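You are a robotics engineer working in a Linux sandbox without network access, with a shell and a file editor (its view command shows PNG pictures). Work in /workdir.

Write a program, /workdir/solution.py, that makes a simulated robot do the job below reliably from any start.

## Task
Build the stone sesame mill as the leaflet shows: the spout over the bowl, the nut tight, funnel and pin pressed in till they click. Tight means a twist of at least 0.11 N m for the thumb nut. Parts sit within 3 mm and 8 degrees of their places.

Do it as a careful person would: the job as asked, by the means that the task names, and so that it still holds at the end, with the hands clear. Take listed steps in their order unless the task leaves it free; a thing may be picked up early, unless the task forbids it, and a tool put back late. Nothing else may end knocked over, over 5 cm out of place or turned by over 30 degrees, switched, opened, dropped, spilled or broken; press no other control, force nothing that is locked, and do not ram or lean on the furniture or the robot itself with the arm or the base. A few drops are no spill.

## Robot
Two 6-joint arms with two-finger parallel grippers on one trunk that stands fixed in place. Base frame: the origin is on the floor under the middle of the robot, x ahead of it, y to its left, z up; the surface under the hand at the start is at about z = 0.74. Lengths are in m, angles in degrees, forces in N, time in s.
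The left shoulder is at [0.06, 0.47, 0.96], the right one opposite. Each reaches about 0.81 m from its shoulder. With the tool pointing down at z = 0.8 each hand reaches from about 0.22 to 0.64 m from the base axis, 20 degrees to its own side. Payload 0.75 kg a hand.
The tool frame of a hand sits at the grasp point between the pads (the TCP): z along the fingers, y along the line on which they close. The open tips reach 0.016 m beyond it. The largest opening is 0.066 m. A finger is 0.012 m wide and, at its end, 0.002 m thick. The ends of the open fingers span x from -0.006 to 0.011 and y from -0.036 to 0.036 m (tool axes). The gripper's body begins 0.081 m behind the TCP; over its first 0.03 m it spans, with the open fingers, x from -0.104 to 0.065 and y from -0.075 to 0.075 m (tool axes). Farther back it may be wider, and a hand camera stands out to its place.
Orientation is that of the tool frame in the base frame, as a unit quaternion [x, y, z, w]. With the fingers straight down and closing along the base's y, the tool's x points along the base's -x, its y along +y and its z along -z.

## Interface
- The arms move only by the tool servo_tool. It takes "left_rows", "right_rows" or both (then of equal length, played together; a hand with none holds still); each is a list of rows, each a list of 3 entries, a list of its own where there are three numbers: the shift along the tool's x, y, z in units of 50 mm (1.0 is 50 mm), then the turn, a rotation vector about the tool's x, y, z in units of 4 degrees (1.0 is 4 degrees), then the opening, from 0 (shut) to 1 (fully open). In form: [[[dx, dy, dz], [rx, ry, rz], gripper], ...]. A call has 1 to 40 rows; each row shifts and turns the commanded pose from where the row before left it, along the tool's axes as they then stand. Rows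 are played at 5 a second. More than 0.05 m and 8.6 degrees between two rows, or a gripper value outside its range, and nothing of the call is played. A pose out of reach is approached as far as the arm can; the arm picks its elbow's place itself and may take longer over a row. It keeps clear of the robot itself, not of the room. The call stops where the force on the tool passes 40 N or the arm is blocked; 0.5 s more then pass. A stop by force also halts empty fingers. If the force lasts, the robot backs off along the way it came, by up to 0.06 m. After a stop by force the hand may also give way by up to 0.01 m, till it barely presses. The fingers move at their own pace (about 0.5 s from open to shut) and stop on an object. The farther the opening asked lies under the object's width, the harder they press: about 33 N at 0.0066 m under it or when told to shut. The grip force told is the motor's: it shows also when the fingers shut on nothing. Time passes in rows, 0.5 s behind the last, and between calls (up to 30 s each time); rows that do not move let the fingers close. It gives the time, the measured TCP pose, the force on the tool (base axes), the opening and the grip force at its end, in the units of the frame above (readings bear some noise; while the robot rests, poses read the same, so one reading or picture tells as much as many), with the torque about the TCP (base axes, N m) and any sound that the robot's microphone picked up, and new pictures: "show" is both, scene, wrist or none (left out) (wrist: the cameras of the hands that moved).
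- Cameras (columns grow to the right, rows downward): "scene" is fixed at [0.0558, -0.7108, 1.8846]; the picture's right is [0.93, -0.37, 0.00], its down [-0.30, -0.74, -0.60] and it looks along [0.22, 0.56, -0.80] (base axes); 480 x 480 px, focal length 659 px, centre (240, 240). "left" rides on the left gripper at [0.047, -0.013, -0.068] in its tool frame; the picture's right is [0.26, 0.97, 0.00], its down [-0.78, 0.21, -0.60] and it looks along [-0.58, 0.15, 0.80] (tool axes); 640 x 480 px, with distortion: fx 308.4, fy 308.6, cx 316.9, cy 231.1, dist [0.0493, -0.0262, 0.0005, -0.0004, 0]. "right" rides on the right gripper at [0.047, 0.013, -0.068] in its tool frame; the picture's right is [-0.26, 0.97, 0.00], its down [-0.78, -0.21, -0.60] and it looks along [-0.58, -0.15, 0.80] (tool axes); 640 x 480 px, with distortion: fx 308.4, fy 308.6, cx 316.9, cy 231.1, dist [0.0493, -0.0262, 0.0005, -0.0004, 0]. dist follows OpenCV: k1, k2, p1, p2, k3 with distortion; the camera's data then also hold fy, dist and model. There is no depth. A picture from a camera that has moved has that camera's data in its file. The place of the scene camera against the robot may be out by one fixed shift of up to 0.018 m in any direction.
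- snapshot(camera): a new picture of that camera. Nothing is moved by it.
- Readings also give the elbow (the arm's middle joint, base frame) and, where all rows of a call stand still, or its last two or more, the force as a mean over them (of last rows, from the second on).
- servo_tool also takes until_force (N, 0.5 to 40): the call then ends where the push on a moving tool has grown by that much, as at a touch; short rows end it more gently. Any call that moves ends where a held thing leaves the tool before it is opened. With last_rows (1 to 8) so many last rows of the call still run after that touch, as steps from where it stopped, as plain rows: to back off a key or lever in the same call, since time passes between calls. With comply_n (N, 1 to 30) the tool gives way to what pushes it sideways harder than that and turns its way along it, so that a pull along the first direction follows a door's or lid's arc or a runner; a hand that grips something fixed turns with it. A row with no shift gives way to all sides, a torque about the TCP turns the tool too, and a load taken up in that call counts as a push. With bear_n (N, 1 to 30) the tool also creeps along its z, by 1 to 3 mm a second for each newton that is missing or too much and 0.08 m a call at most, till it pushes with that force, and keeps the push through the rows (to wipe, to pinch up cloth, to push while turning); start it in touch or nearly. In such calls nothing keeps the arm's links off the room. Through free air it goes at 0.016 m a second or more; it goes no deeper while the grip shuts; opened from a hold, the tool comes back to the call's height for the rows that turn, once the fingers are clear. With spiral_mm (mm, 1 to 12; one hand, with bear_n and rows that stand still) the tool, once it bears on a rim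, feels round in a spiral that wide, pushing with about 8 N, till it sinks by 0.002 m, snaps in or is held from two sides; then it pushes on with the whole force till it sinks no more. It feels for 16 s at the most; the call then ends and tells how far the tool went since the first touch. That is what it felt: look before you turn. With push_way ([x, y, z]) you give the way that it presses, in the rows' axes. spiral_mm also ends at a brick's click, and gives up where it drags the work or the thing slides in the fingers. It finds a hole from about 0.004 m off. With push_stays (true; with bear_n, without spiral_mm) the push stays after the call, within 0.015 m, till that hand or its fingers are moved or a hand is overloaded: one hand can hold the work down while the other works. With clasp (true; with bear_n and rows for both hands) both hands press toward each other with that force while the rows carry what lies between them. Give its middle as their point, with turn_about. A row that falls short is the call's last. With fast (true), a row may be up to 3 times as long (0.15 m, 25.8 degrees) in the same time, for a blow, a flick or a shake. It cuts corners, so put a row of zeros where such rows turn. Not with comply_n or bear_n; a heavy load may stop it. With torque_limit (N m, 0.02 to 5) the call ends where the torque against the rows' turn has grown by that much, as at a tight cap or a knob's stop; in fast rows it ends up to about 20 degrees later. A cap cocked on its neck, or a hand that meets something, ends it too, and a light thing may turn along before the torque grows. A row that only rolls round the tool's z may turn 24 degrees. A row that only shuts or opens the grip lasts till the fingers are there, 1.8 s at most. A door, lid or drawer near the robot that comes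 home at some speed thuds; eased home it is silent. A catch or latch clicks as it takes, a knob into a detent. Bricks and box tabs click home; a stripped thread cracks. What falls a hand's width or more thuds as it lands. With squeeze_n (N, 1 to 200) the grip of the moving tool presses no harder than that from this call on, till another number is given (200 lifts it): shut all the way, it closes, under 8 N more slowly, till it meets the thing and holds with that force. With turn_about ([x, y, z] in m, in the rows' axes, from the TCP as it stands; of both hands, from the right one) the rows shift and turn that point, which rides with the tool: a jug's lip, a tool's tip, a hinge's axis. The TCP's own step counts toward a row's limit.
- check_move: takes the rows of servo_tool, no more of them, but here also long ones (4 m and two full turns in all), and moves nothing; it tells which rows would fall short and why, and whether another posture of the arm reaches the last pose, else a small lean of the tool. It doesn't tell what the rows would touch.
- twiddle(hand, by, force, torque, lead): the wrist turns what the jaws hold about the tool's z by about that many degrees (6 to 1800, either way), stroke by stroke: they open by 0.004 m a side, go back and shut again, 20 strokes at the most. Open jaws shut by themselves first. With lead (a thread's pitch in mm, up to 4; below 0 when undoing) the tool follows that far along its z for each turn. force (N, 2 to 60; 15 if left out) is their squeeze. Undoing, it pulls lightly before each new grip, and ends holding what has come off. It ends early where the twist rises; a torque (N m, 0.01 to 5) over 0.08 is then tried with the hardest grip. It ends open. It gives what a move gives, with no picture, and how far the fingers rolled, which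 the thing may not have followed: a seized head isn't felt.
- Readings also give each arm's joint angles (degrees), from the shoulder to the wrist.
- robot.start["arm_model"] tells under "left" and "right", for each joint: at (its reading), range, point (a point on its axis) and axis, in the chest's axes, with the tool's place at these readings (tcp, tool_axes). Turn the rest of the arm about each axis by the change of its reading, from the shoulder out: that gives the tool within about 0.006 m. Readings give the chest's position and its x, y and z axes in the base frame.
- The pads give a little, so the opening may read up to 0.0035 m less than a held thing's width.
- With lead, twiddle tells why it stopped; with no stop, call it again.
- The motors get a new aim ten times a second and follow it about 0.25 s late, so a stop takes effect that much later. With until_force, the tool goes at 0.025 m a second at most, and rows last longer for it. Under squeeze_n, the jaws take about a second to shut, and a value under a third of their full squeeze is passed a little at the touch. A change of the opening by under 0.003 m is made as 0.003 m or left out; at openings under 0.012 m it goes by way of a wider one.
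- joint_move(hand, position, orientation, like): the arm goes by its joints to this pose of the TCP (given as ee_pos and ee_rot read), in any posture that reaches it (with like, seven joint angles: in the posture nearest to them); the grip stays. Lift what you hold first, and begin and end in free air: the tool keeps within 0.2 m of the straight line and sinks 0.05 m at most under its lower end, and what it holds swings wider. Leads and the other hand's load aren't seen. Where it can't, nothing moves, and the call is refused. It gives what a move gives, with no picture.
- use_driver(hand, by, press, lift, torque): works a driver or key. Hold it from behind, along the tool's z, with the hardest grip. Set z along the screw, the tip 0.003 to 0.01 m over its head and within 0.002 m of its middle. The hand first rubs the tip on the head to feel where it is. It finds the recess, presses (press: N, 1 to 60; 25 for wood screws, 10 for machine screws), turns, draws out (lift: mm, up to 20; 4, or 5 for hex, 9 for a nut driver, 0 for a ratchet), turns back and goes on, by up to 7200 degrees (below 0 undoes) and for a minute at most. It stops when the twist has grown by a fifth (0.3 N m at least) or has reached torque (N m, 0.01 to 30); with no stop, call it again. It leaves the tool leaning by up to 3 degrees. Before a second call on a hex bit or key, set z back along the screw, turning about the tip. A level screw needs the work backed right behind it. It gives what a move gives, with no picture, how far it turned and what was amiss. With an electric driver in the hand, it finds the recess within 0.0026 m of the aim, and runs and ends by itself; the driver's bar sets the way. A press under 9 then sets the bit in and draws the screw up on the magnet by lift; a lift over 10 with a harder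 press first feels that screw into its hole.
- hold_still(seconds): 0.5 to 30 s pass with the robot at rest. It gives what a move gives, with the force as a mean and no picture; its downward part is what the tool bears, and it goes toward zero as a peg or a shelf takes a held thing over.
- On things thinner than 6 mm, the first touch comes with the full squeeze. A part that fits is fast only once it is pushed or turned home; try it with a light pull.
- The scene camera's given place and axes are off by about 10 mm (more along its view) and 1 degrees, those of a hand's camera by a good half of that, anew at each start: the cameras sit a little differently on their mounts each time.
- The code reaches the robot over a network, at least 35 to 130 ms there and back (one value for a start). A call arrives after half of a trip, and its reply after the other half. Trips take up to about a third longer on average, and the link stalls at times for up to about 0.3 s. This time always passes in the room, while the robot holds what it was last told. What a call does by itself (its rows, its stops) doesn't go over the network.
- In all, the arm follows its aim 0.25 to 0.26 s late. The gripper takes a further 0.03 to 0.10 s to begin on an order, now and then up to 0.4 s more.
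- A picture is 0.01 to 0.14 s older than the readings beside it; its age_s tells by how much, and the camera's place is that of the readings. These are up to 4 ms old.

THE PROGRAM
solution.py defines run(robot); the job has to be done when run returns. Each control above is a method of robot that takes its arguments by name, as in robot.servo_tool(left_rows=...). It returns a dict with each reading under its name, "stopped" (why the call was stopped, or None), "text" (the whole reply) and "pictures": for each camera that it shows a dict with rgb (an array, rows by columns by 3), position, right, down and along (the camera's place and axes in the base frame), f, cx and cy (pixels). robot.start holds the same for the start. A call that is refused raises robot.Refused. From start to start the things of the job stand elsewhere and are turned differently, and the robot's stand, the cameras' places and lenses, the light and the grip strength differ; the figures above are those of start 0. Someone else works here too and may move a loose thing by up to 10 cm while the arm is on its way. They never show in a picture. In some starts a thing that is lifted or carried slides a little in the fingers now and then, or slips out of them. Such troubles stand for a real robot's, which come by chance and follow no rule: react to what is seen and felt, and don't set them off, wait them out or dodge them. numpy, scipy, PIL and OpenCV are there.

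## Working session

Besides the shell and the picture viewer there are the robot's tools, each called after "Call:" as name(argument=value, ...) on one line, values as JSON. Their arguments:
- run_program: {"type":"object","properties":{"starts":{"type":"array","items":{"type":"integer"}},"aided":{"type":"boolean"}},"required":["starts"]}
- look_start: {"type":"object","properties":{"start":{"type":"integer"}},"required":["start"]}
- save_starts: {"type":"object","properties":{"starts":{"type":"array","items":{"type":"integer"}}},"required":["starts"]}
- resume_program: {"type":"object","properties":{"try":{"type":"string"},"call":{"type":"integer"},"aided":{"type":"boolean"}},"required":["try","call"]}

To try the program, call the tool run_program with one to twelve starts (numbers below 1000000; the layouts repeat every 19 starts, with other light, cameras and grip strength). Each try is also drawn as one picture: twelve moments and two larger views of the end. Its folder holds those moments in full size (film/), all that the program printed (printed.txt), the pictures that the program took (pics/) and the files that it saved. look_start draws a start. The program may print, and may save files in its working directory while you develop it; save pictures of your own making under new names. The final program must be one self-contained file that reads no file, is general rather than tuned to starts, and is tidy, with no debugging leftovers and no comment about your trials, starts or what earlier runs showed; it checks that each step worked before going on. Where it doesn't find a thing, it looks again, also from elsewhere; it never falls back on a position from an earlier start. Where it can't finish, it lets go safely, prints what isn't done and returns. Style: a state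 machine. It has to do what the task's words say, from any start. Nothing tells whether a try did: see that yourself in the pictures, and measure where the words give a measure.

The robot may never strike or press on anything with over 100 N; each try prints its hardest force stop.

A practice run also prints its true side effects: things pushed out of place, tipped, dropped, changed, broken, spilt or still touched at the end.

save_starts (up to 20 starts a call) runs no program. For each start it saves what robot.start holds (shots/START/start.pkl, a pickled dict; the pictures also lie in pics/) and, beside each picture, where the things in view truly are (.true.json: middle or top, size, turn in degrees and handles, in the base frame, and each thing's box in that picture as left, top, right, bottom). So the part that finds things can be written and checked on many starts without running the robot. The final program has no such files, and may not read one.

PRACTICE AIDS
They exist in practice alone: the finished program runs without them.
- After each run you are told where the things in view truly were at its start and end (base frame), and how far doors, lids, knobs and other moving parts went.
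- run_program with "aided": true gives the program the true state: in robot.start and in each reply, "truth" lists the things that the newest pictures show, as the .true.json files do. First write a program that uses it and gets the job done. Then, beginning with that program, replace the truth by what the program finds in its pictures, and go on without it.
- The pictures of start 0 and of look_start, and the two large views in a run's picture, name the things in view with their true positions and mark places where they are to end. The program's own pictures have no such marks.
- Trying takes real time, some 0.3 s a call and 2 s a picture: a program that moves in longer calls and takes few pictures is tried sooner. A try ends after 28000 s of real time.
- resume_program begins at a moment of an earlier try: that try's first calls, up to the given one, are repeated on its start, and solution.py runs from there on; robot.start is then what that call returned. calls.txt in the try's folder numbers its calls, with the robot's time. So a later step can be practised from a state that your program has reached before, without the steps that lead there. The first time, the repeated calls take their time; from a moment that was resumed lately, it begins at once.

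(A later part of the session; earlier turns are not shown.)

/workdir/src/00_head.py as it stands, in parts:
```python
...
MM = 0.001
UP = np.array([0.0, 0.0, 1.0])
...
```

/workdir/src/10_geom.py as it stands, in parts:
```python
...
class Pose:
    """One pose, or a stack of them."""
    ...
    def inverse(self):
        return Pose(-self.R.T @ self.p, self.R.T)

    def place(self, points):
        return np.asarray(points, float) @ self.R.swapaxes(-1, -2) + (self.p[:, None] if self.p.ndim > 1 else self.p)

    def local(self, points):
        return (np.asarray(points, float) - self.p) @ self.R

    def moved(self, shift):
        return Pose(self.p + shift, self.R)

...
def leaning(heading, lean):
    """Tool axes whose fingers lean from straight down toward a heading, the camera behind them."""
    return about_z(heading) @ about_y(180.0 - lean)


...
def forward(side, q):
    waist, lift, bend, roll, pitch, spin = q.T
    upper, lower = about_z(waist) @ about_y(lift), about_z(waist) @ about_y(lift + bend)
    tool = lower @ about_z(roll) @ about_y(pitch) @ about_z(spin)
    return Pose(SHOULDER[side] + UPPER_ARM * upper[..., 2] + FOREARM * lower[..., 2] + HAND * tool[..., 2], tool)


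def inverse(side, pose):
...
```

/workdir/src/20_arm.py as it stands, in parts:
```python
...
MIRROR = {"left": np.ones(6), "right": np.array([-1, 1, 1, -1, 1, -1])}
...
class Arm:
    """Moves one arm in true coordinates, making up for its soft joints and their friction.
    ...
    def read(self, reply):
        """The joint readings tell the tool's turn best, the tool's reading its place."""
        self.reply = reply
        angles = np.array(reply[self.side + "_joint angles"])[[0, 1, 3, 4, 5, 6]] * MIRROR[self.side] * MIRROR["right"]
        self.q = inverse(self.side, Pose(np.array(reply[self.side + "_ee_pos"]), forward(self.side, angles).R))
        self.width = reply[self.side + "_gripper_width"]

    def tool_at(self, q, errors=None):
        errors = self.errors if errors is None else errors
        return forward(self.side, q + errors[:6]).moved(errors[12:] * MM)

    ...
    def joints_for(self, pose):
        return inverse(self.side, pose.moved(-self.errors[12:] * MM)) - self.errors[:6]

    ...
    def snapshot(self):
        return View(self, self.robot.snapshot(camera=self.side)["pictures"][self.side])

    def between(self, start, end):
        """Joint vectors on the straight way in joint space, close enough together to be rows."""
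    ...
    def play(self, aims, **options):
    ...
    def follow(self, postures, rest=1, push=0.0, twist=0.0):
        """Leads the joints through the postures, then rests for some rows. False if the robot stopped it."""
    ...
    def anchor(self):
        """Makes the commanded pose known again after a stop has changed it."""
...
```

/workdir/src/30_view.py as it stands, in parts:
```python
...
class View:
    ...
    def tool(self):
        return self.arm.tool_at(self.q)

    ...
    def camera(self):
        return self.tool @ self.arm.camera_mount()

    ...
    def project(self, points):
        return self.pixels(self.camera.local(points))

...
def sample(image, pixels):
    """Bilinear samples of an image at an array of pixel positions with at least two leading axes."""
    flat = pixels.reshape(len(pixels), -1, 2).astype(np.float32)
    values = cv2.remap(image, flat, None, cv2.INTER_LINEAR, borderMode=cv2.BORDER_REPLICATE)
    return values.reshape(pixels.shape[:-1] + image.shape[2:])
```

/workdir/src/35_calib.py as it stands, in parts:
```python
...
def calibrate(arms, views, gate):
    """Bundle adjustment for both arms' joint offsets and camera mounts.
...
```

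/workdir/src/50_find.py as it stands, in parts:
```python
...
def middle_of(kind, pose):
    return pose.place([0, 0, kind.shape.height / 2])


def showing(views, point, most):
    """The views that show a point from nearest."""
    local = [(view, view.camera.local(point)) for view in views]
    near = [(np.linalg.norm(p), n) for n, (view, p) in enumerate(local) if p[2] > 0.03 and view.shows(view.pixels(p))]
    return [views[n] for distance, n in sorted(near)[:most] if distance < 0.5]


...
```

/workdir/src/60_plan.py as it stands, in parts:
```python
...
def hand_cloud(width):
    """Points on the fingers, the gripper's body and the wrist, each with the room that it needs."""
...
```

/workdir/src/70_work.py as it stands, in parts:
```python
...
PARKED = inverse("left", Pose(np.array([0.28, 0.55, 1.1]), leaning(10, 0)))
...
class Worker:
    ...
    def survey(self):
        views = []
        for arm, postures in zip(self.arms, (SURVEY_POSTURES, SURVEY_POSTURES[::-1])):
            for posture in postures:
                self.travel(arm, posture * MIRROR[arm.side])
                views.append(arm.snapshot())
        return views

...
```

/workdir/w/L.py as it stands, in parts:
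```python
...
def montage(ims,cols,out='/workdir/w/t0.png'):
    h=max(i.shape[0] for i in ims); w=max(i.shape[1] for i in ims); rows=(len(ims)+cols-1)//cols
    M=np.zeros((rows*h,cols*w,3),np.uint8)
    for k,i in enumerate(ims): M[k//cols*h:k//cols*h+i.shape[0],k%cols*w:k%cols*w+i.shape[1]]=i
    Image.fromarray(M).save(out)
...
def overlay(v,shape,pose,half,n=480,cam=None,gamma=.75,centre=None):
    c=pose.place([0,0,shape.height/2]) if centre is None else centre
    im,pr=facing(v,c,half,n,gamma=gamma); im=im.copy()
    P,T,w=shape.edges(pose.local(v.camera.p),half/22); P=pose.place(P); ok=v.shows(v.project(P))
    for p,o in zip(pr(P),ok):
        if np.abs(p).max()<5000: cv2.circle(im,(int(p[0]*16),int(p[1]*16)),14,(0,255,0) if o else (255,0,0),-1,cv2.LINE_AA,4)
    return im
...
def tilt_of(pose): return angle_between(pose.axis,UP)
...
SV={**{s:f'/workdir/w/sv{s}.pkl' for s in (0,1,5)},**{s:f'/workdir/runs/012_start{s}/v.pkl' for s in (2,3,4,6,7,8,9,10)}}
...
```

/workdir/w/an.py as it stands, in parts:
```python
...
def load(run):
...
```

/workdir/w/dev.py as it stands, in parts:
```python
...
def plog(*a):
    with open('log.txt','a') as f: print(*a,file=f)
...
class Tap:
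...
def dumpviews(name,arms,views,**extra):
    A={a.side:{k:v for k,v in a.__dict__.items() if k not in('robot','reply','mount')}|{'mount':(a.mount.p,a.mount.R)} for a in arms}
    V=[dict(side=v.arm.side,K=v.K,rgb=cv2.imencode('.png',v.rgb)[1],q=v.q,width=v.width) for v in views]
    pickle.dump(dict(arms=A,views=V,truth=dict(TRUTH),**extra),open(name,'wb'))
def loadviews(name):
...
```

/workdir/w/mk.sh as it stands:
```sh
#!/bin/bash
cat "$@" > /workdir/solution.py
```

```bash
cd /workdir; cat runs/015_start9/log.txt; grep -v "^    h \|stopped: None" runs/014_start8/log.txt | cut -c1-400 | tail -32 | head -19
```

```text
zero [49.1 21.2 78.  -7.  46.  12.6] pos [-0.7 -3.   7.3] dq [-0.23 -0.08 -1.17 -0.17  0.9  -0.25]
zero [49.1 21.2 78.  -7.  46.  12.6] pos [-0.8 -2.9  7.1] dq [-0.24 -0.1  -1.1  -0.16  0.85 -0.26]
zero [49.1 21.2 78.1 -7.  46.  12.6] pos [-1.1 -2.7  6.8] dq [-0.25 -0.11 -1.06 -0.16  0.92 -0.26]
roll [49.1 21.2 78.1 -7.  46.  12.6] pos [-1.1 -2.6  6.6] dq [-0.24 -0.12 -1.01 -0.16  0.88 -0.36]
roll [49.1 21.2 78.1 -7.  45.9 12.6] pos [-1.  -2.7  6.5] dq [-0.23 -0.14 -0.92 -0.16  0.71 -0.46]
roll [49.1 21.2 78.1 -7.  45.9 12.6] pos [-1.  -2.7  6.3] dq [-0.23 -0.13 -0.89 -0.15  0.68 -0.57]
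roll [49.  21.3 78.3 -7.  45.7 11.8] pos [ 0.4 -1.7  5.7] dq [-0.04 -0.02 -0.99 -0.26  0.75  0.31]
roll [49.  21.3 78.5 -7.  45.5 11.8] pos [ 0.1 -1.5  4.3] dq [-0.04 -0.04 -0.68 -0.25  0.46  0.19]
roll [49.  21.3 78.7 -7.  45.4 11.8] pos [-0.1 -1.2  2.8] dq [-0.03 -0.01 -0.47 -0.25  0.33  0.1 ]
roll [49.  21.3 78.7 -7.  45.4 11.8] pos [-0.2 -1.1  2.6] dq [-0.04 -0.03 -0.4  -0.25  0.28 -0.01]
roll [49.  21.3 78.7 -7.3 45.4 11.8] pos [ 0.2 -0.6  2.7] dq [-0.05 -0.06 -0.36  0.07  0.27 -0.13]
roll [49.  21.3 78.8 -7.3 45.4 11.8] pos [ 0.2 -0.5  2.6] dq [-0.04 -0.02 -0.44  0.04  0.4  -0.2 ]
roll [49.  21.3 78.8 -7.4 45.4 11.8] pos [ 0.3 -0.4  2.4] dq [-0.05 -0.02 -0.4   0.16  0.36 -0.32]
roll [48.9 21.3 78.9 -7.  45.2 11.1] pos [-0.2 -1.1  1.9] dq [-0.05 -0.   -0.31 -0.16  0.17  0.14]
roll [48.9 21.3 78.9 -7.  45.2 11.1] pos [-0.2 -1.   1.7] dq [-0.04 -0.01 -0.26 -0.16  0.13  0.05]
y.3 [48.9 21.3 78.9 -7.  45.2 11.1] pos [-0.2 -1.2  1.5] dq [-0.06  0.02 -0.28 -0.15  0.11  0.02]
y.3 [48.9 21.3 78.9 -7.  45.1 11.1] pos [-0.2 -1.4  1.4] dq [-0.07  0.01 -0.2  -0.13 -0.05 -0.01]
y.3 [48.8 21.3 79.1 -6.9 45.1 11. ] pos [ 0.2 -0.7 -0.1] dq [ 0.03  0.11 -0.16 -0.24 -0.    0.1 ]
y.3 [48.8 21.3 79.2 -6.9 45.  11. ] pos [ 0.2 -1.  -0.2] dq [ 0.01  0.16 -0.21 -0.23  0.01  0.09]
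y.3 [48.8 21.3 79.5 -6.9 44.9 11. ] pos [-0.3 -0.9 -2.3] dq [-0.03  0.26 -0.03 -0.21 -0.07  0.05]
y.3 [48.8 21.3 79.5 -6.9 44.8 11. ] pos [-0.3 -1.1 -2.4] dq [-0.04  0.24  0.05 -0.19 -0.23  0.02]
y.3 [48.8 21.3 79.5 -6.9 44.8 11. ] pos [-0.3 -1.4 -2.5] dq [-0.07  0.29 -0.   -0.17 -0.22 -0.01]
y.3 [48.8 21.3 79.6 -6.9 44.8 11. ] pos [-0.3 -1.6 -2.6] dq [-0.08  0.37 -0.15 -0.18 -0.05 -0.01]
y.3 [48.8 21.3 79.6 -6.9 44.8 11. ] pos [-0.3 -1.8 -2.7] dq [-0.1   0.41 -0.18 -0.17 -0.05 -0.03]
y.3 [48.8 21.3 79.6 -6.9 44.8 11. ] pos [-0.4 -2.  -2.7] dq [-0.13  0.42 -0.21 -0.15 -0.04 -0.07]
y.3 [48.7 21.3 79.7 -6.8 44.8 10.8] pos [ 0.  -1.5 -3. ] dq [-0.04  0.47 -0.26 -0.25  0.07  0.13]
y.3 [48.7 21.3 79.7 -6.8 44.8 10.8] pos [ 0.  -1.7 -3.1] dq [-0.06  0.5  -0.3  -0.23  0.07  0.11]
y.3 [48.7 21.3 79.7 -6.8 44.8 10.8] pos [-0.1 -1.9 -3.2] dq [-0.08  0.52 -0.31 -0.21  0.07  0.07]
y.3 [48.6 21.3 79.8 -6.7 44.7 10.6] pos [ 0.2 -1.7 -4. ] dq [-0.03  0.57 -0.23 -0.27 -0.05  0.2 ]
back [48.5 21.2 79.6 -6.5 44.9 10.2] pos [ 0.7 -1.3 -2.7] dq [ 0.08  0.48 -0.32 -0.47  0.02  0.59]
back [48.5 21.1 79.9 -6.7 45.  10.5] pos [ 0.   0.1 -4. ] dq [ 0.07  0.38 -0.01 -0.25  0.12  0.27]
back [48.7 20.6 79.9 -6.8 45.2 10.7] pos [-1.  -0.2  1.1] dq [-0.04 -0.06 -0.21 -0.24  0.44  0.22]
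back [48.6 20.6 79.7 -6.6 45.3 10.2] pos [-1.2 -0.9  2.3] dq [-0.09 -0.07 -0.4  -0.33  0.55  0.52]
back [48.4 20.6 79.9 -6.4 45.4  9.9] pos [-1.   1.2  0.8] dq [ 0.12 -0.14 -0.12 -0.53  0.65  0.83]
back [48.4 20.5 79.6 -6.4 45.5 10. ] pos [-0.5  0.8  3.6] dq [ 0.13 -0.26 -0.36 -0.53  0.71  0.74]
back5 [48.4 20.5 79.7 -6.7 45.2 10.5] pos [0.7 0.4 3.7] dq [ 0.12 -0.15 -0.46 -0.24  0.5   0.25]
back5 [48.4 20.5 79.9 -6.7 44.8 10.5] pos [0.3 0.3 2.4] dq [ 0.09 -0.24  0.01 -0.2  -0.07  0.17]
back5 [48.4 20.5 79.9 -6.6 44.7 10.3] pos [ 0.8 -0.3  3. ] dq [ 0.12 -0.15 -0.2  -0.34 -0.05  0.44]
back5 [48.5 20.7 79.6 -6.8 44.7 10.7] pos [ 1.4 -0.9  3.3] dq [ 0.09 -0.05 -0.37 -0.19 -0.09  0.13]
back5 [48.6 20.7 79.7 -6.9 45.  10.8] pos [ 0.  -0.8  2.4] dq [-0.05 -0.03 -0.38 -0.07  0.3  -0.01]
jm [48.6 21.  80.  -7.1 45.3 10.9] pos [-0.6  0.7 -3.8] dq [-0.05  0.35 -0.09  0.15  0.53 -0.13]
jm [48.6 21.1 79.9 -7.1 45.2 10.9] pos [-0.4  0.5 -3.9] dq [-0.04  0.36 -0.05  0.15  0.38 -0.13]
jm [48.6 21.1 80.1 -7.1 45.2 10.8] pos [-0.9  0.8 -5.1] dq [-0.07  0.39  0.05  0.16  0.44 -0.05]
jm [48.6 21.1 79.9 -7.1 45.2 10.9] pos [-0.4  0.6 -4.1] dq [-0.04  0.35 -0.    0.15  0.34 -0.13]
jm [48.6 21.1 80.1 -7.1 45.2 10.9] pos [-0.8  0.7 -5.3] dq [-0.07  0.43  0.04  0.16  0.42 -0.15]
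    30 lag [ 0.5 -0.5 -0.2] dq [-0.11  0.25 -0.35  0.04  0.39 -0.01] sag [ 1.06  1.23 -5.29  2.43  0.08  2.8 ] F [1.1, -0.7, 4.3] w 43.6 n 234
    settled lag [ 0.5 -0.5 -0.2] dq [-0.11  0.25 -0.35  0.04  0.39 -0.01] sag [ 1.17  0.98 -4.95  2.39 -0.31  2.82] F [1.1, -0.7, 4.3] w 43.6 n 234
   refit furrowed stone sup 0.44 n 134 moved [-0.2 -0.4  0.3] [-0.4  0.1  0.1]
    0.015 lag [-0.4 -0.9 -2. ] dq [-0.11  0.14  0.22  0.26 -0.4  -0.62] sag [ 1.17  0.98 -4.95  2.39 -0.31  2.82] F [1.7, -0.3, 4.8] w 43.6 n 236
    0.005 lag [-1.   0.3 -0.1] dq [ 0.03 -0.02 -0.01 -0.32  0.21  0.5 ] sag [ 1.28  0.84 -5.17  2.13  0.09  3.43] F [-7.8, 2.4, 5.0] w 43.6 n 237
    0 lag [ 0.4 -0.1 -0.1] dq [ 0.04  0.02 -0.06 -0.07 -0.08  0.06] sag [ 1.26  0.86 -5.16  2.46 -0.12  2.94] F [-7.3, 2.2, 4.7] w 43.6 n 238
    settled lag [ 0.4 -0.1 -0.1] dq [ 0.04  0.02 -0.06 -0.07 -0.08  0.06] sag [ 1.22  0.84 -5.1   2.52 -0.04  2.88] F [-7.3, 2.2, 4.7] w 43.6 n 238
   refit furrowed stone sup 0.42 n 128 moved [-0.3 -0.  -0.5] [-0.3 -0.   0.1]
    shut lag [ 0.8  0.1 -0.3] dq [ 0.1   0.07 -0.14 -0.12 -0.12  0.02] sag [ 1.22  0.84 -5.1   2.52 -0.04  2.88] F [-5.4, 1.3, 4.0] w 31.7 n 240
   finger force 29.8
    lifted lag [3.2 4.8 2. ] dq [ 0.06  0.28 -0.11  2.2   0.51  0.25] sag [ 1.22  0.84 -5.1   2.52 -0.04  2.88] F [3.3, -0.5, -13.7] w 31.7 n 241
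   in hand sup 0.51 [22.4  0.5 40.2] moved [-0.  -0.5 -0.3] [-0.4 -0.  -0. ] sd [0.04 0.04 0.05 0.5  0.11 0.69]
    over lag [18.1 -2.6 21. ] dq [ 0.98  1.12 -4.46 -0.2  -0.84 -0.99] sag [ 0.18 -0.56 -0.53  0.53  0.28  3.62] F [-1.4, 0.6, -1.9] w 31.7 n 244
   call 247 servo_tool stopped: stopped in row 2 (left hand): the force on the tool passed its limit at 40 N (the readings are from after the stop); the commanded pose is now the measured one ['stops so far: 2, the hardest at 40 N', 'stopped in row 2 (left hand): the force on the tool passed its limit at 40 N (the readings are from after the stop); the commanded pose is now the measured one']
   call 250 servo_tool stopped: stopped in row 2 (left hand): the force on the tool passed its limit at 40 N (the readings are from after the stop); the commanded pose is now the measured one ['stops so far: 3, the hardest at 40 N', 'stopped in row 2 (left hand): the force on the tool passed its limit at 40 N (the readings are from after the stop); the commanded pose is now the measured one']
    settled lag [0. 0. 0.] dq [ 0.   0.   0.   0.   0.  -0.1] sag [-0.13  1.17  0.22  1.17  0.87  0.2 ] F [0.8, -0.7, -1.8] w 31.7 n 251
   in hand sup 0.62 [22.3 -0.  39.9] moved [ 0.1 -0.   0. ] [-0.  -0.  -0.3] sd [0.04 0.04 0.05 0.47 0.12 0.66]
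    entry+10 lag [ -0.3   0.7 -23.9] dq [-0.03  2.17 -0.33  0.28  0.5   0.05] sag [-0.13  1.17  0.22  1.17  0.87  0.2 ] F [26.9, -27.9, -3.4] w 31.7 n 253
   call 254 servo_tool stopped: stopped in row 2 (left hand): the force on the tool passed its limit at 40 N (the readings are from after the stop); the commanded pose is now the measured one ['stops so far: 4, the hardest at 40 N', 'stopped in row 2 (left hand): the force on the tool passed its limit at 40 N (the readings are from after the stop); the commanded pose is now the measured one']
```

```bash
cd /workdir; cat > w/e5.py <<'E'
def run(robot):
    robot=Tap(robot); A=Arm(robot,'left'); B=Arm(robot,'right'); B.play([PARKED*MIRROR['right']])
    q0=inverse('left',Pose(np.array([.45,0.05,1.0]),leaning(-40,35))); A.aim=q0; A.anchor()
    def rec(tag):
        r=A.reply; plog(tag,r['time'],np.array(r['left_joint angles'])[[0,1,3,4,5,6]],'pos',((np.array(r['left_ee_pos'])-forward('left',A.aim).p)*1e3).round(1),'dq',(A.q-A.aim).round(2))
    def jm(q): A.aim=q; A.anchor()
    rec('jm')
    for k in range(2): A.read(robot.hold_still(seconds=5)); rec('hold')
    for k in range(9): jm(A.aim+[.05,0,.08,.1,.1,.1]); rec('jm+')
    for k in range(9): jm(A.aim-[.05,0,.08,.1,.1,.1]); rec('jm-')
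    for k in range(3): A.play([A.aim]*10); rec('zero10')
    q1=inverse('left',forward('left',q0).moved([0,0,0.03]))
    for k in range(4):
        A.play([q1]); A.play(list(np.linspace(q1,q0,8)[1:])); rec('back'); A.play([q0]*10); rec('  zero10'); A.play([q0+[0,0,0,0,0,.01*(j%2)] for j in range(10)]); rec('  tiny10')
    for k in range(10): A.play(list(np.linspace(A.aim,A.aim+[.05,0,.08,.1,.1,.1],5)[1:])); rec('sv+')
E
w/mk.sh src/*.py w/dev.py w/e5.py
```

```text
(no output)
```

Call:
run_program(starts=[9], aided=true)

```text
start 9: the program ran to its end; ended at 82 s after 51 calls; force stops 0; side effects: none; picture: runs/016_start9/film.png
truly, at the start (base frame, m): mill base middle [0.453, 0.017, 0.826], turned -83.0 degrees; sesame bowl middle [0.292, -0.456, 0.757], turned -136.0 degrees; catch pan middle [0.347, 0.329, 0.756], turned -93.0 degrees; furrowed millstone middle [0.542, 0.427, 0.766], turned 142.0 degrees; runner stone middle [0.472, 0.249, 0.769], turned -93.0 degrees; brass collar middle [0.35, -0.351, 0.754], turned 80.0 degrees; wooden grip middle [0.399, -0.327, 0.771], turned 13.0 degrees; thumb nut middle [0.296, -0.355, 0.756], turned 123.0 degrees; copper funnel middle [0.517, -0.158, 0.76], turned -93.0 degrees; handle pin middle [0.389, -0.247, 0.756], turned 90.0 degrees; millstone board middle [0.399, 0.315, 0.744], turned -93.0 degrees; mill fittings board middle [0.405, -0.265, 0.751], turned -90.0 degrees
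truly, at the end (base frame, m): mill base middle [0.371, 0.031, 0.826], turned -78.0 degrees; sesame bowl middle [0.292, -0.456, 0.757], turned -136.0 degrees; catch pan middle [0.347, 0.329, 0.756], turned -93.0 degrees; furrowed millstone middle [0.542, 0.427, 0.766], turned 142.0 degrees; runner stone middle [0.472, 0.249, 0.769], turned -93.0 degrees; brass collar middle [0.35, -0.351, 0.754], turned 80.0 degrees; wooden grip middle [0.399, -0.327, 0.771], turned 13.0 degrees; thumb nut middle [0.296, -0.355, 0.756], turned 123.0 degrees; copper funnel middle [0.517, -0.158, 0.76], turned -93.0 degrees; handle pin middle [0.389, -0.247, 0.756], turned 90.0 degrees; sesame mill leaflet middle [0.716, -0.045, 0.873], turned -94.0 degrees; millstone board middle [0.399, 0.315, 0.744], turned -93.0 degrees; blue tea bowl middle [0.373, -0.688, 0.763], turned -90.0 degrees; mill fittings board middle [0.405, -0.265, 0.751], turned -90.0 degrees
```

```bash
cd /workdir; cat runs/016_start9/log.txt
```

```text
jm 5.1 [49.  21.7 79.2 -6.8 45.6 12.3] pos [-2.2 -0.3 -5.1] dq [-0.1   0.42 -0.04 -0.4   0.57  0.11]
hold 10.6 [49.  21.8 79.3 -6.8 45.5 12.3] pos [-2.   0.  -6.6] dq [-0.06  0.5   0.08 -0.44  0.46  0.17]
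hold 16.2 [48.9 21.8 79.3 -6.8 45.4 12.3] pos [-2.   0.3 -7.6] dq [-0.05  0.45  0.39 -0.33  0.11 -0.  ]
jm+ 16.9 [48.9 21.8 79.4 -7.1 45.4 12.3] pos [-1.7 -0.2 -7. ] dq [-0.11  0.5   0.24 -0.14  0.14 -0.09]
jm+ 17.7 [48.9 21.8 79.7 -7.1 45.2 12.3] pos [-2.1 -0.4 -8.2] dq [-0.11  0.5   0.51 -0.27 -0.22 -0.13]
jm+ 18.4 [48.8 21.8 79.7 -7.3 45.7 12.1] pos [-2.4  1.  -8.7] dq [-0.08  0.43  0.6  -0.15  0.09 -0.07]
jm+ 19.2 [48.8 21.9 79.7 -7.5 45.8 12.1] pos [-2.   0.3 -8. ] dq [-0.12  0.55  0.27 -0.08  0.31 -0.12]
jm+ 19.9 [48.8 21.9 79.7 -7.5 45.8 12. ] pos [-1.9 -0.2 -7.4] dq [-0.11  0.54  0.23 -0.22  0.18 -0.05]
jm+ 20.7 [48.7 21.9 80.  -7.7 45.7 12. ] pos [-2.1 -0.1 -8.2] dq [-0.15  0.54  0.39 -0.06  0.04 -0.26]
jm+ 21.5 [48.7 21.9 80.  -7.9 45.7 12. ] pos [-2.  -0.7 -7.7] dq [-0.2   0.53  0.38  0.05 -0.12 -0.37]
jm+ 22.2 [48.7 21.9 80.  -7.9 46.1 11.8] pos [-2.4 -0.8 -7.7] dq [-0.21  0.6   0.18 -0.09  0.22 -0.21]
jm+ 23.0 [48.6 21.9 80.  -8.1 46.1 11.8] pos [-2.1 -0.6 -7.3] dq [-0.22  0.51  0.32  0.07  0.01 -0.41]
jm- 23.7 [48.6 21.9 80.  -8.1 46.1 11.8] pos [-2.   0.4 -8.2] dq [-0.16  0.51  0.45  0.17  0.07 -0.31]
jm- 24.5 [48.6 21.9 80.  -8.1 46.1 11.7] pos [-1.8  1.4 -9. ] dq [-0.11  0.51  0.54  0.27  0.15 -0.11]
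jm- 25.2 [48.6 21.9 80.  -7.5 46.1 11.6] pos [-2.5  1.5 -9.8] dq [-0.04  0.53  0.57 -0.25  0.28  0.13]
jm- 26.0 [48.6 21.9 80.  -7.5 46.  11.6] pos [ -1.9   2.1 -10.3] dq [ 0.02  0.58  0.55 -0.17  0.32  0.25]
jm- 26.7 [48.6 21.9 80.  -7.5 45.9 11.6] pos [ -1.6   2.7 -10.9] dq [ 0.06  0.58  0.64 -0.06  0.31  0.33]
jm- 27.5 [48.6 21.9 80.  -7.4 45.6 11.6] pos [ -1.5   2.7 -11.1] dq [ 0.07  0.56  0.76 -0.02  0.1   0.38]
jm- 28.2 [48.6 21.9 79.9 -7.4 45.7 11.7] pos [ -1.    3.7 -11.3] dq [0.15 0.57 0.72 0.06 0.3  0.41]
jm- 29.0 [48.6 21.9 79.8 -7.3 45.6 11.7] pos [ -0.7   4.1 -11.8] dq [0.2  0.55 0.84 0.07 0.18 0.49]
jm- 29.7 [48.6 21.9 79.8 -7.2 45.6 11.7] pos [ -0.7   4.7 -12.4] dq [0.23 0.58 0.85 0.08 0.33 0.57]
zero10 32.3 [48.7 22.  79.7 -7.2 45.6 11.7] pos [ -0.5   4.3 -12. ] dq [ 0.24  0.64  0.68 -0.02  0.42  0.74]
zero10 34.8 [48.7 22.  79.7 -7.2 45.4 12. ] pos [ -0.7   3.  -11.1] dq [0.12 0.67 0.53 0.06 0.36 0.3 ]
zero10 37.4 [48.7 22.  79.7 -7.1 45.3 12. ] pos [ -0.7   2.8 -11.1] dq [ 0.14  0.65  0.59 -0.05  0.21  0.32]
back 40.1 [48.8 22.  79.2 -6.9 45.4 11.9] pos [ 0.2  0.8 -7.7] dq [ 0.14  0.73 -0.05 -0.33  0.37  0.57]
  zero10 42.6 [48.8 22.  79.2 -6.9 45.3 12. ] pos [ 0.1  1.1 -8.3] dq [ 0.16  0.64  0.24 -0.33  0.07  0.46]
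  tiny10 45.2 [48.8 22.  79.3 -6.9 45.3 12. ] pos [ 0.   1.2 -8.8] dq [ 0.16  0.68  0.23 -0.33  0.13  0.46]
back 47.9 [48.8 22.  79.2 -6.8 45.5 11.8] pos [-0.3  1.1 -8.1] dq [ 0.14  0.68  0.05 -0.43  0.41  0.66]
  zero10 50.4 [48.8 22.  79.3 -6.8 45.5 11.8] pos [-0.7  1.4 -9. ] dq [ 0.13  0.67  0.21 -0.42  0.37  0.64]
  tiny10 53.0 [48.8 22.  79.3 -7.  45.3 12.1] pos [-0.4  1.4 -9.2] dq [ 0.11  0.62  0.42 -0.18  0.01  0.27]
back 55.7 [48.8 22.  79.1 -7.  45.4 12.1] pos [ 0.   0.6 -7.3] dq [ 0.07  0.66  0.01 -0.17  0.28  0.26]
  zero10 58.2 [48.8 22.  79.2 -7.  45.4 12.1] pos [ 0.   0.9 -8.1] dq [ 0.1   0.7   0.07 -0.19  0.28  0.3 ]
  tiny10 60.8 [48.8 22.  79.5 -7.  45.2 12. ] pos [-0.3  1.4 -9.9] dq [ 0.12  0.71  0.37 -0.21  0.06  0.41]
back 63.5 [48.8 22.  79.3 -6.9 45.4 12. ] pos [-0.2  1.3 -8.7] dq [ 0.14  0.69  0.17 -0.33  0.29  0.46]
  zero10 66.0 [48.8 22.  79.4 -6.9 45.3 12. ] pos [-0.5  1.  -9.3] dq [ 0.09  0.72  0.24 -0.29  0.2   0.39]
  tiny10 68.6 [48.8 22.  79.4 -6.9 45.3 12. ] pos [-0.6  1.1 -9.7] dq [ 0.09  0.7   0.33 -0.28  0.11  0.37]
sv+ 69.9 [48.8 22.  79.6 -6.9 45.1 12. ] pos [-1.   0.3 -9.7] dq [ 0.05  0.68  0.43 -0.39 -0.14  0.28]
sv+ 71.3 [48.8 22.  79.6 -7.3 45.2 12. ] pos [-0.7  0.2 -9.4] dq [-0.02  0.69  0.41 -0.07 -0.21  0.15]
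sv+ 72.7 [48.8 22.  79.7 -7.3 45.2 12. ] pos [-0.9 -0.6 -9. ] dq [-0.05  0.72  0.3  -0.19 -0.22  0.09]
sv+ 74.1 [48.8 22.  79.7 -7.3 45.9 11.9] pos [-2.4 -0.1 -9.7] dq [-0.13  0.73  0.24 -0.27  0.37  0.04]
sv+ 75.5 [48.7 22.  79.7 -7.3 45.9 11.7] pos [-1.9 -0.3 -9. ] dq [-0.09  0.72  0.17 -0.37  0.27  0.14]
sv+ 76.8 [48.7 22.1 79.7 -7.6 45.9 11.7] pos [-1.6 -0.8 -8.4] dq [-0.14  0.77  0.03 -0.18  0.27  0.05]
sv+ 78.2 [48.6 22.1 79.7 -7.6 45.9 11.6] pos [-1.1 -1.1 -8.1] dq [-0.09  0.78  0.01 -0.27  0.1   0.04]
sv+ 79.5 [48.6 22.1 79.8 -7.8 45.9 11.7] pos [-0.8 -1.6 -7.7] dq [-0.11  0.83 -0.12 -0.2   0.09 -0.11]
sv+ 80.9 [48.6 22.1 80.  -8.  45.9 11.7] pos [-1.3 -0.9 -8.8] dq [-0.13  0.72  0.27 -0.1  -0.17 -0.19]
sv+ 82.2 [48.5 22.1 80.1 -8.1 46.  11.6] pos [-1.2 -1.5 -8.3] dq [-0.18  0.82  0.02 -0.06  0.02 -0.29]
```

```bash
cd /workdir; export OMP_NUM_THREADS=1; cat > w/t.py <<'E'
exec(open('w/L.py').read())
GT=pickle.load(open('w/gt.pkl','rb')); ims=[]
for s,k in ((0,pin),(4,pin),(10,pin),(0,funnel),(2,funnel),(6,funnel)):
    arms,V,D=loadviews(SV[s]); g=Pose(*GT[s][next(n for n in GT[s] if globals()[n] is k.shape)])
    vs=showing(V,middle_of(k,g),2); print(s,k.name,middle_of(k,g),tilt_of(g),g.place([0,0,.03])[2],GT[s]['FITTINGS_BOARD'][0])
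    ims+=[overlay(v,k.shape,g,.06,300) for v in vs]
montage(ims,4)
E
python w/t.py
```

```text
0 handle pin [ 0.461  -0.1567  0.7547] 96.04651921617074 0.7545255009200414 [ 0.4129 -0.2032  0.7387]
4 handle pin [ 0.4111 -0.1522  0.7546] 95.49957002090265 0.7544128142638075 [ 0.448  -0.21    0.7386]
10 handle pin [ 0.3674 -0.2565  0.7579] 94.0773336141939 0.7577130357409816 [ 0.3932 -0.218   0.7413]
0 funnel [ 0.6144 -0.0769  0.7525] 71.05619453158225 0.7551295669340186 [ 0.4129 -0.2032  0.7387]
2 funnel [ 0.5832 -0.1542  0.7609] 71.00444485237804 0.7634816482909785 [ 0.5023 -0.2703  0.7409]
6 funnel [ 0.6159 -0.1926  0.7635] 70.64862727865263 0.7661127677519175 [ 0.5073 -0.266   0.7428]
```

View /workdir/w/t0.png

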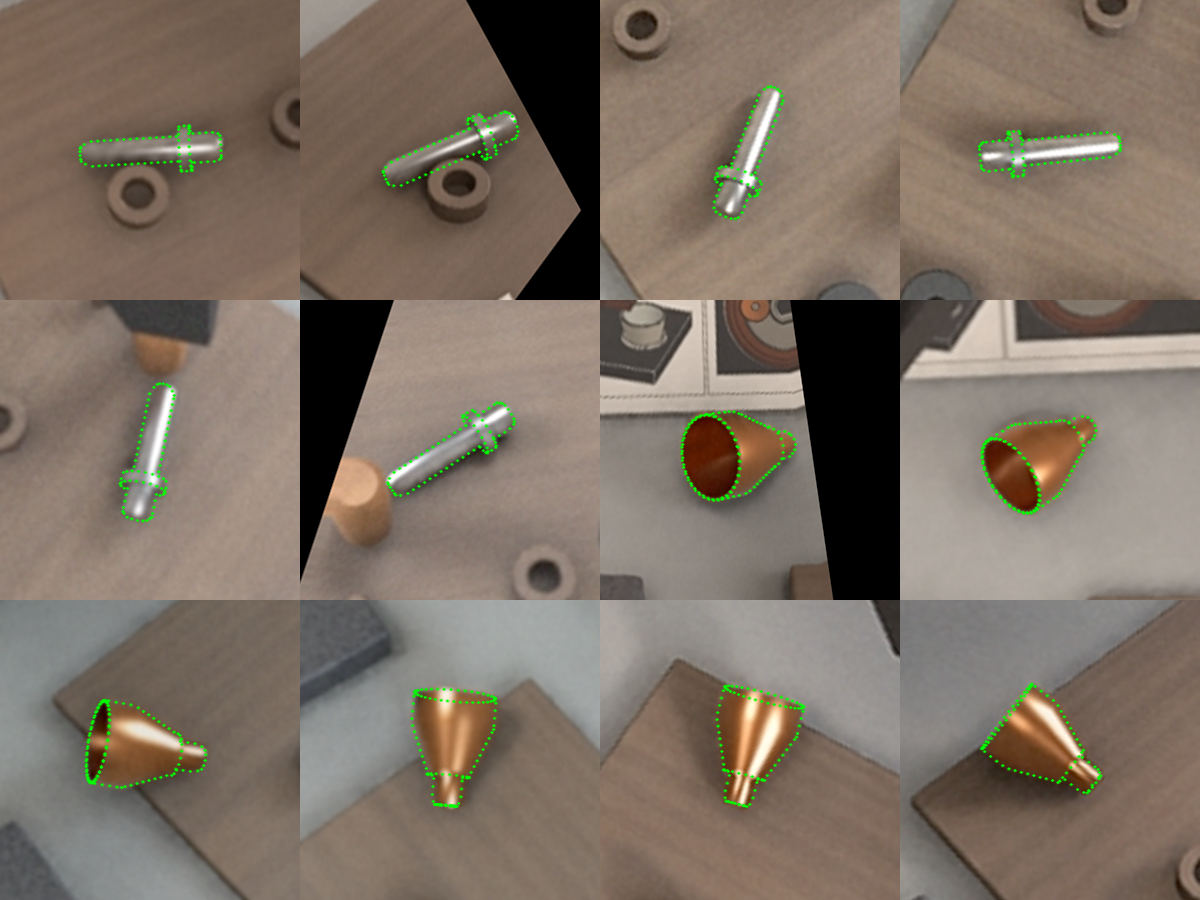

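```bash
cd /workdir; export OMP_NUM_THREADS=1; cat > w/t.py <<'E'
exec(open('w/L.py').read())
arms,V,D=loadviews('runs/014_start9/v.pkl'); print([(i,v.arm.side[0]) for i,v in enumerate(V)])
ims=[]
for i in range(1,len(V)):
    if V[i].arm.side=='right' and i>12:
        own=next(v for v in V[i::-1] if v.arm.side=='left'); im=(255*(V[i].rgb/255.)**.55).astype(np.uint8).copy()
        for p in V[i].project(own.tool.moved(UP*-.014).place(hand_cloud(own.width)[:,:3])): cv2.circle(im,(int(p[0]),int(p[1])),1,(0,255,0),-1)
        ims.append(im[::-1,::-1])
montage(ims[:4],2)
E
python w/t.py
```

```text
[(0, 'r'), (1, 'r'), (2, 'r'), (3, 'l'), (4, 'l'), (5, 'l'), (6, 'r'), (7, 'r'), (8, 'r'), (9, 'r'), (10, 'r'), (11, 'r'), (12, 'l'), (13, 'l'), (14, 'l'), (15, 'l'), (16, 'r'), (17, 'r'), (18, 'l'), (19, 'l'), (20, 'l'), (21, 'l'), (22, 'l'), (23, 'l'), (24, 'r'), (25, 'r'), (26, 'l'), (27, 'l')]
```

View /workdir/w/t0.png

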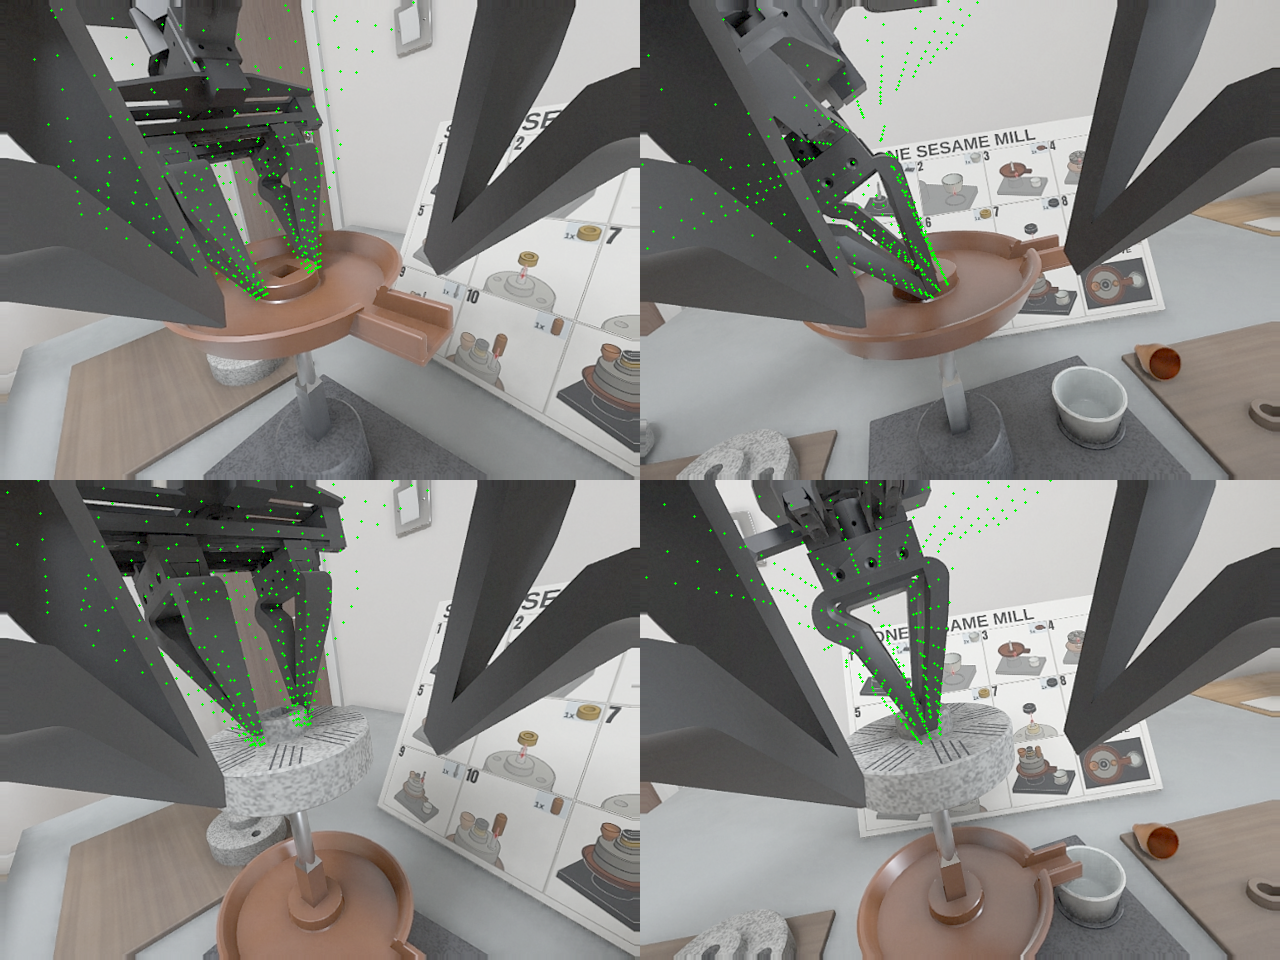

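```bash
cd /workdir; cat > w/e5.py <<'E'
def run(robot):
    robot=Tap(robot); W=Worker(robot); A,B=W.arms
    views=W.survey(); calibrate(W.arms,views,10); calibrate(W.arms,views,.7); out=[]; qs=[]
    def go(a,q): a.follow(a.between(a.goal,q),rest=3)
    go(B,B.joints_for(Pose(np.array([.42,-.17,1.12]),leaning(88,52))))
    for h,w in ((0,.066),(-90,.066),(-90,.02),(90,.066),(-45,.066)):
        A.opening=w; go(A,A.joints_for(Pose(np.array([.42,.12,1.0]),leaning(h,0)))); out.append(B.snapshot()); qs.append((A.q,A.width))
    dumpviews('v.pkl',W.arms,out,qs=qs)
E
w/mk.sh src/*.py w/dev.py w/e5.py; python - <<'E'
exec(open('/workdir/w/L.py').read())
print(inverse('right',Pose(np.array([.42,-.17,1.12]),leaning(88,52))),[inverse('left',Pose(np.array([.42,.12,1.0]),leaning(h,0))).round() for h in (0,-90,90)])
E
```

```text
[ 21.9304  15.6244  76.6009  50.0745  69.9218 -76.5197] [array([-44.,  41.,  47.,   0.,  92., -44.]), array([-44.,  41.,  47.,  -0.,  92.,  46.]), array([ -44.,   41.,   47.,    0.,   92., -134.])]
```

Call:
run_program(starts=[9], aided=true)

```text
start 9: the program ran to its end; ended at 100 s after 51 calls; force stops 0; side effects: none; picture: runs/017_start9/film.png
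truly, at the start (base frame, m): mill base middle [0.453, 0.017, 0.826], turned -83.0 degrees; sesame bowl middle [0.292, -0.456, 0.757], turned -136.0 degrees; catch pan middle [0.347, 0.329, 0.756], turned -93.0 degrees; furrowed millstone middle [0.542, 0.427, 0.766], turned 142.0 degrees; runner stone middle [0.472, 0.249, 0.769], turned -93.0 degrees; brass collar middle [0.35, -0.351, 0.754], turned 80.0 degrees; wooden grip middle [0.399, -0.327, 0.771], turned 13.0 degrees; thumb nut middle [0.296, -0.355, 0.756], turned 123.0 degrees; copper funnel middle [0.517, -0.158, 0.76], turned -93.0 degrees; handle pin middle [0.389, -0.247, 0.756], turned 90.0 degrees; millstone board middle [0.399, 0.315, 0.744], turned -93.0 degrees; mill fittings board middle [0.405, -0.265, 0.751], turned -90.0 degrees
truly, at the end (base frame, m): mill base middle [0.453, 0.017, 0.826], turned -83.0 degrees; sesame bowl middle [0.292, -0.456, 0.757], turned -136.0 degrees; catch pan middle [0.347, 0.329, 0.756], turned -93.0 degrees; furrowed millstone middle [0.542, 0.427, 0.766], turned 142.0 degrees; runner stone middle [0.472, 0.249, 0.769], turned -93.0 degrees; brass collar middle [0.35, -0.351, 0.754], turned 80.0 degrees; wooden grip middle [0.399, -0.327, 0.771], turned 13.0 degrees; thumb nut middle [0.296, -0.355, 0.756], turned 123.0 degrees; copper funnel middle [0.517, -0.158, 0.76], turned -93.0 degrees; handle pin middle [0.389, -0.247, 0.756], turned 90.0 degrees; millstone board middle [0.399, 0.315, 0.744], turned -93.0 degrees; sesame mill leaflet middle [0.716, -0.045, 0.873], turned -94.0 degrees; mill fittings board middle [0.405, -0.265, 0.751], turned -90.0 degrees
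```

```bash
cd /workdir; export OMP_NUM_THREADS=1; cat runs/017*/log.txt; cat > w/t.py <<'E'
exec(open('w/L.py').read())
arms,V,D=loadviews(glob.glob('runs/017*/v.pkl')[0]); ims=[]
for v,(q,w),plane in zip(V,D['qs'],('xz','yz','yz','yz')):
    T=arms['left'].tool_at(q); u,z=np.meshgrid(np.arange(-150,150,.5),np.arange(-260,40,.5))
    P=np.stack([u,0*u,z] if plane=='xz' else [0*u,u,z],-1)*MM
    im=sample((255*(v.rgb/255.)**.5).astype(np.uint8),v.project(T.place(P))).copy()
    for k in range(-140,150,20): cv2.line(im,(2*(k+150),0),(2*(k+150),600),(0,200,0) if k else (255,0,0),1); cv2.putText(im,str(k),(2*(k+150)-12,595),0,.33,(0,0,255))
    for k in range(-240,40,20): cv2.line(im,(0,2*(k+260)),(600,2*(k+260)),(0,200,0) if k else (255,0,0),1); cv2.putText(im,str(k),(0,2*(k+260)),0,.35,(0,0,255))
    print(T.local(v.camera.p)); ims.append(im)
montage(ims,2)
E
python w/t.py
```

```text
[ 0.0193 -0.3708 -0.1414]
[-0.3734 -0.0254 -0.1375]
[-0.3734 -0.0224 -0.138 ]
[ 0.3725  0.0205 -0.1357]cat: 'runs/017*/log.txt': No such file or directory
```

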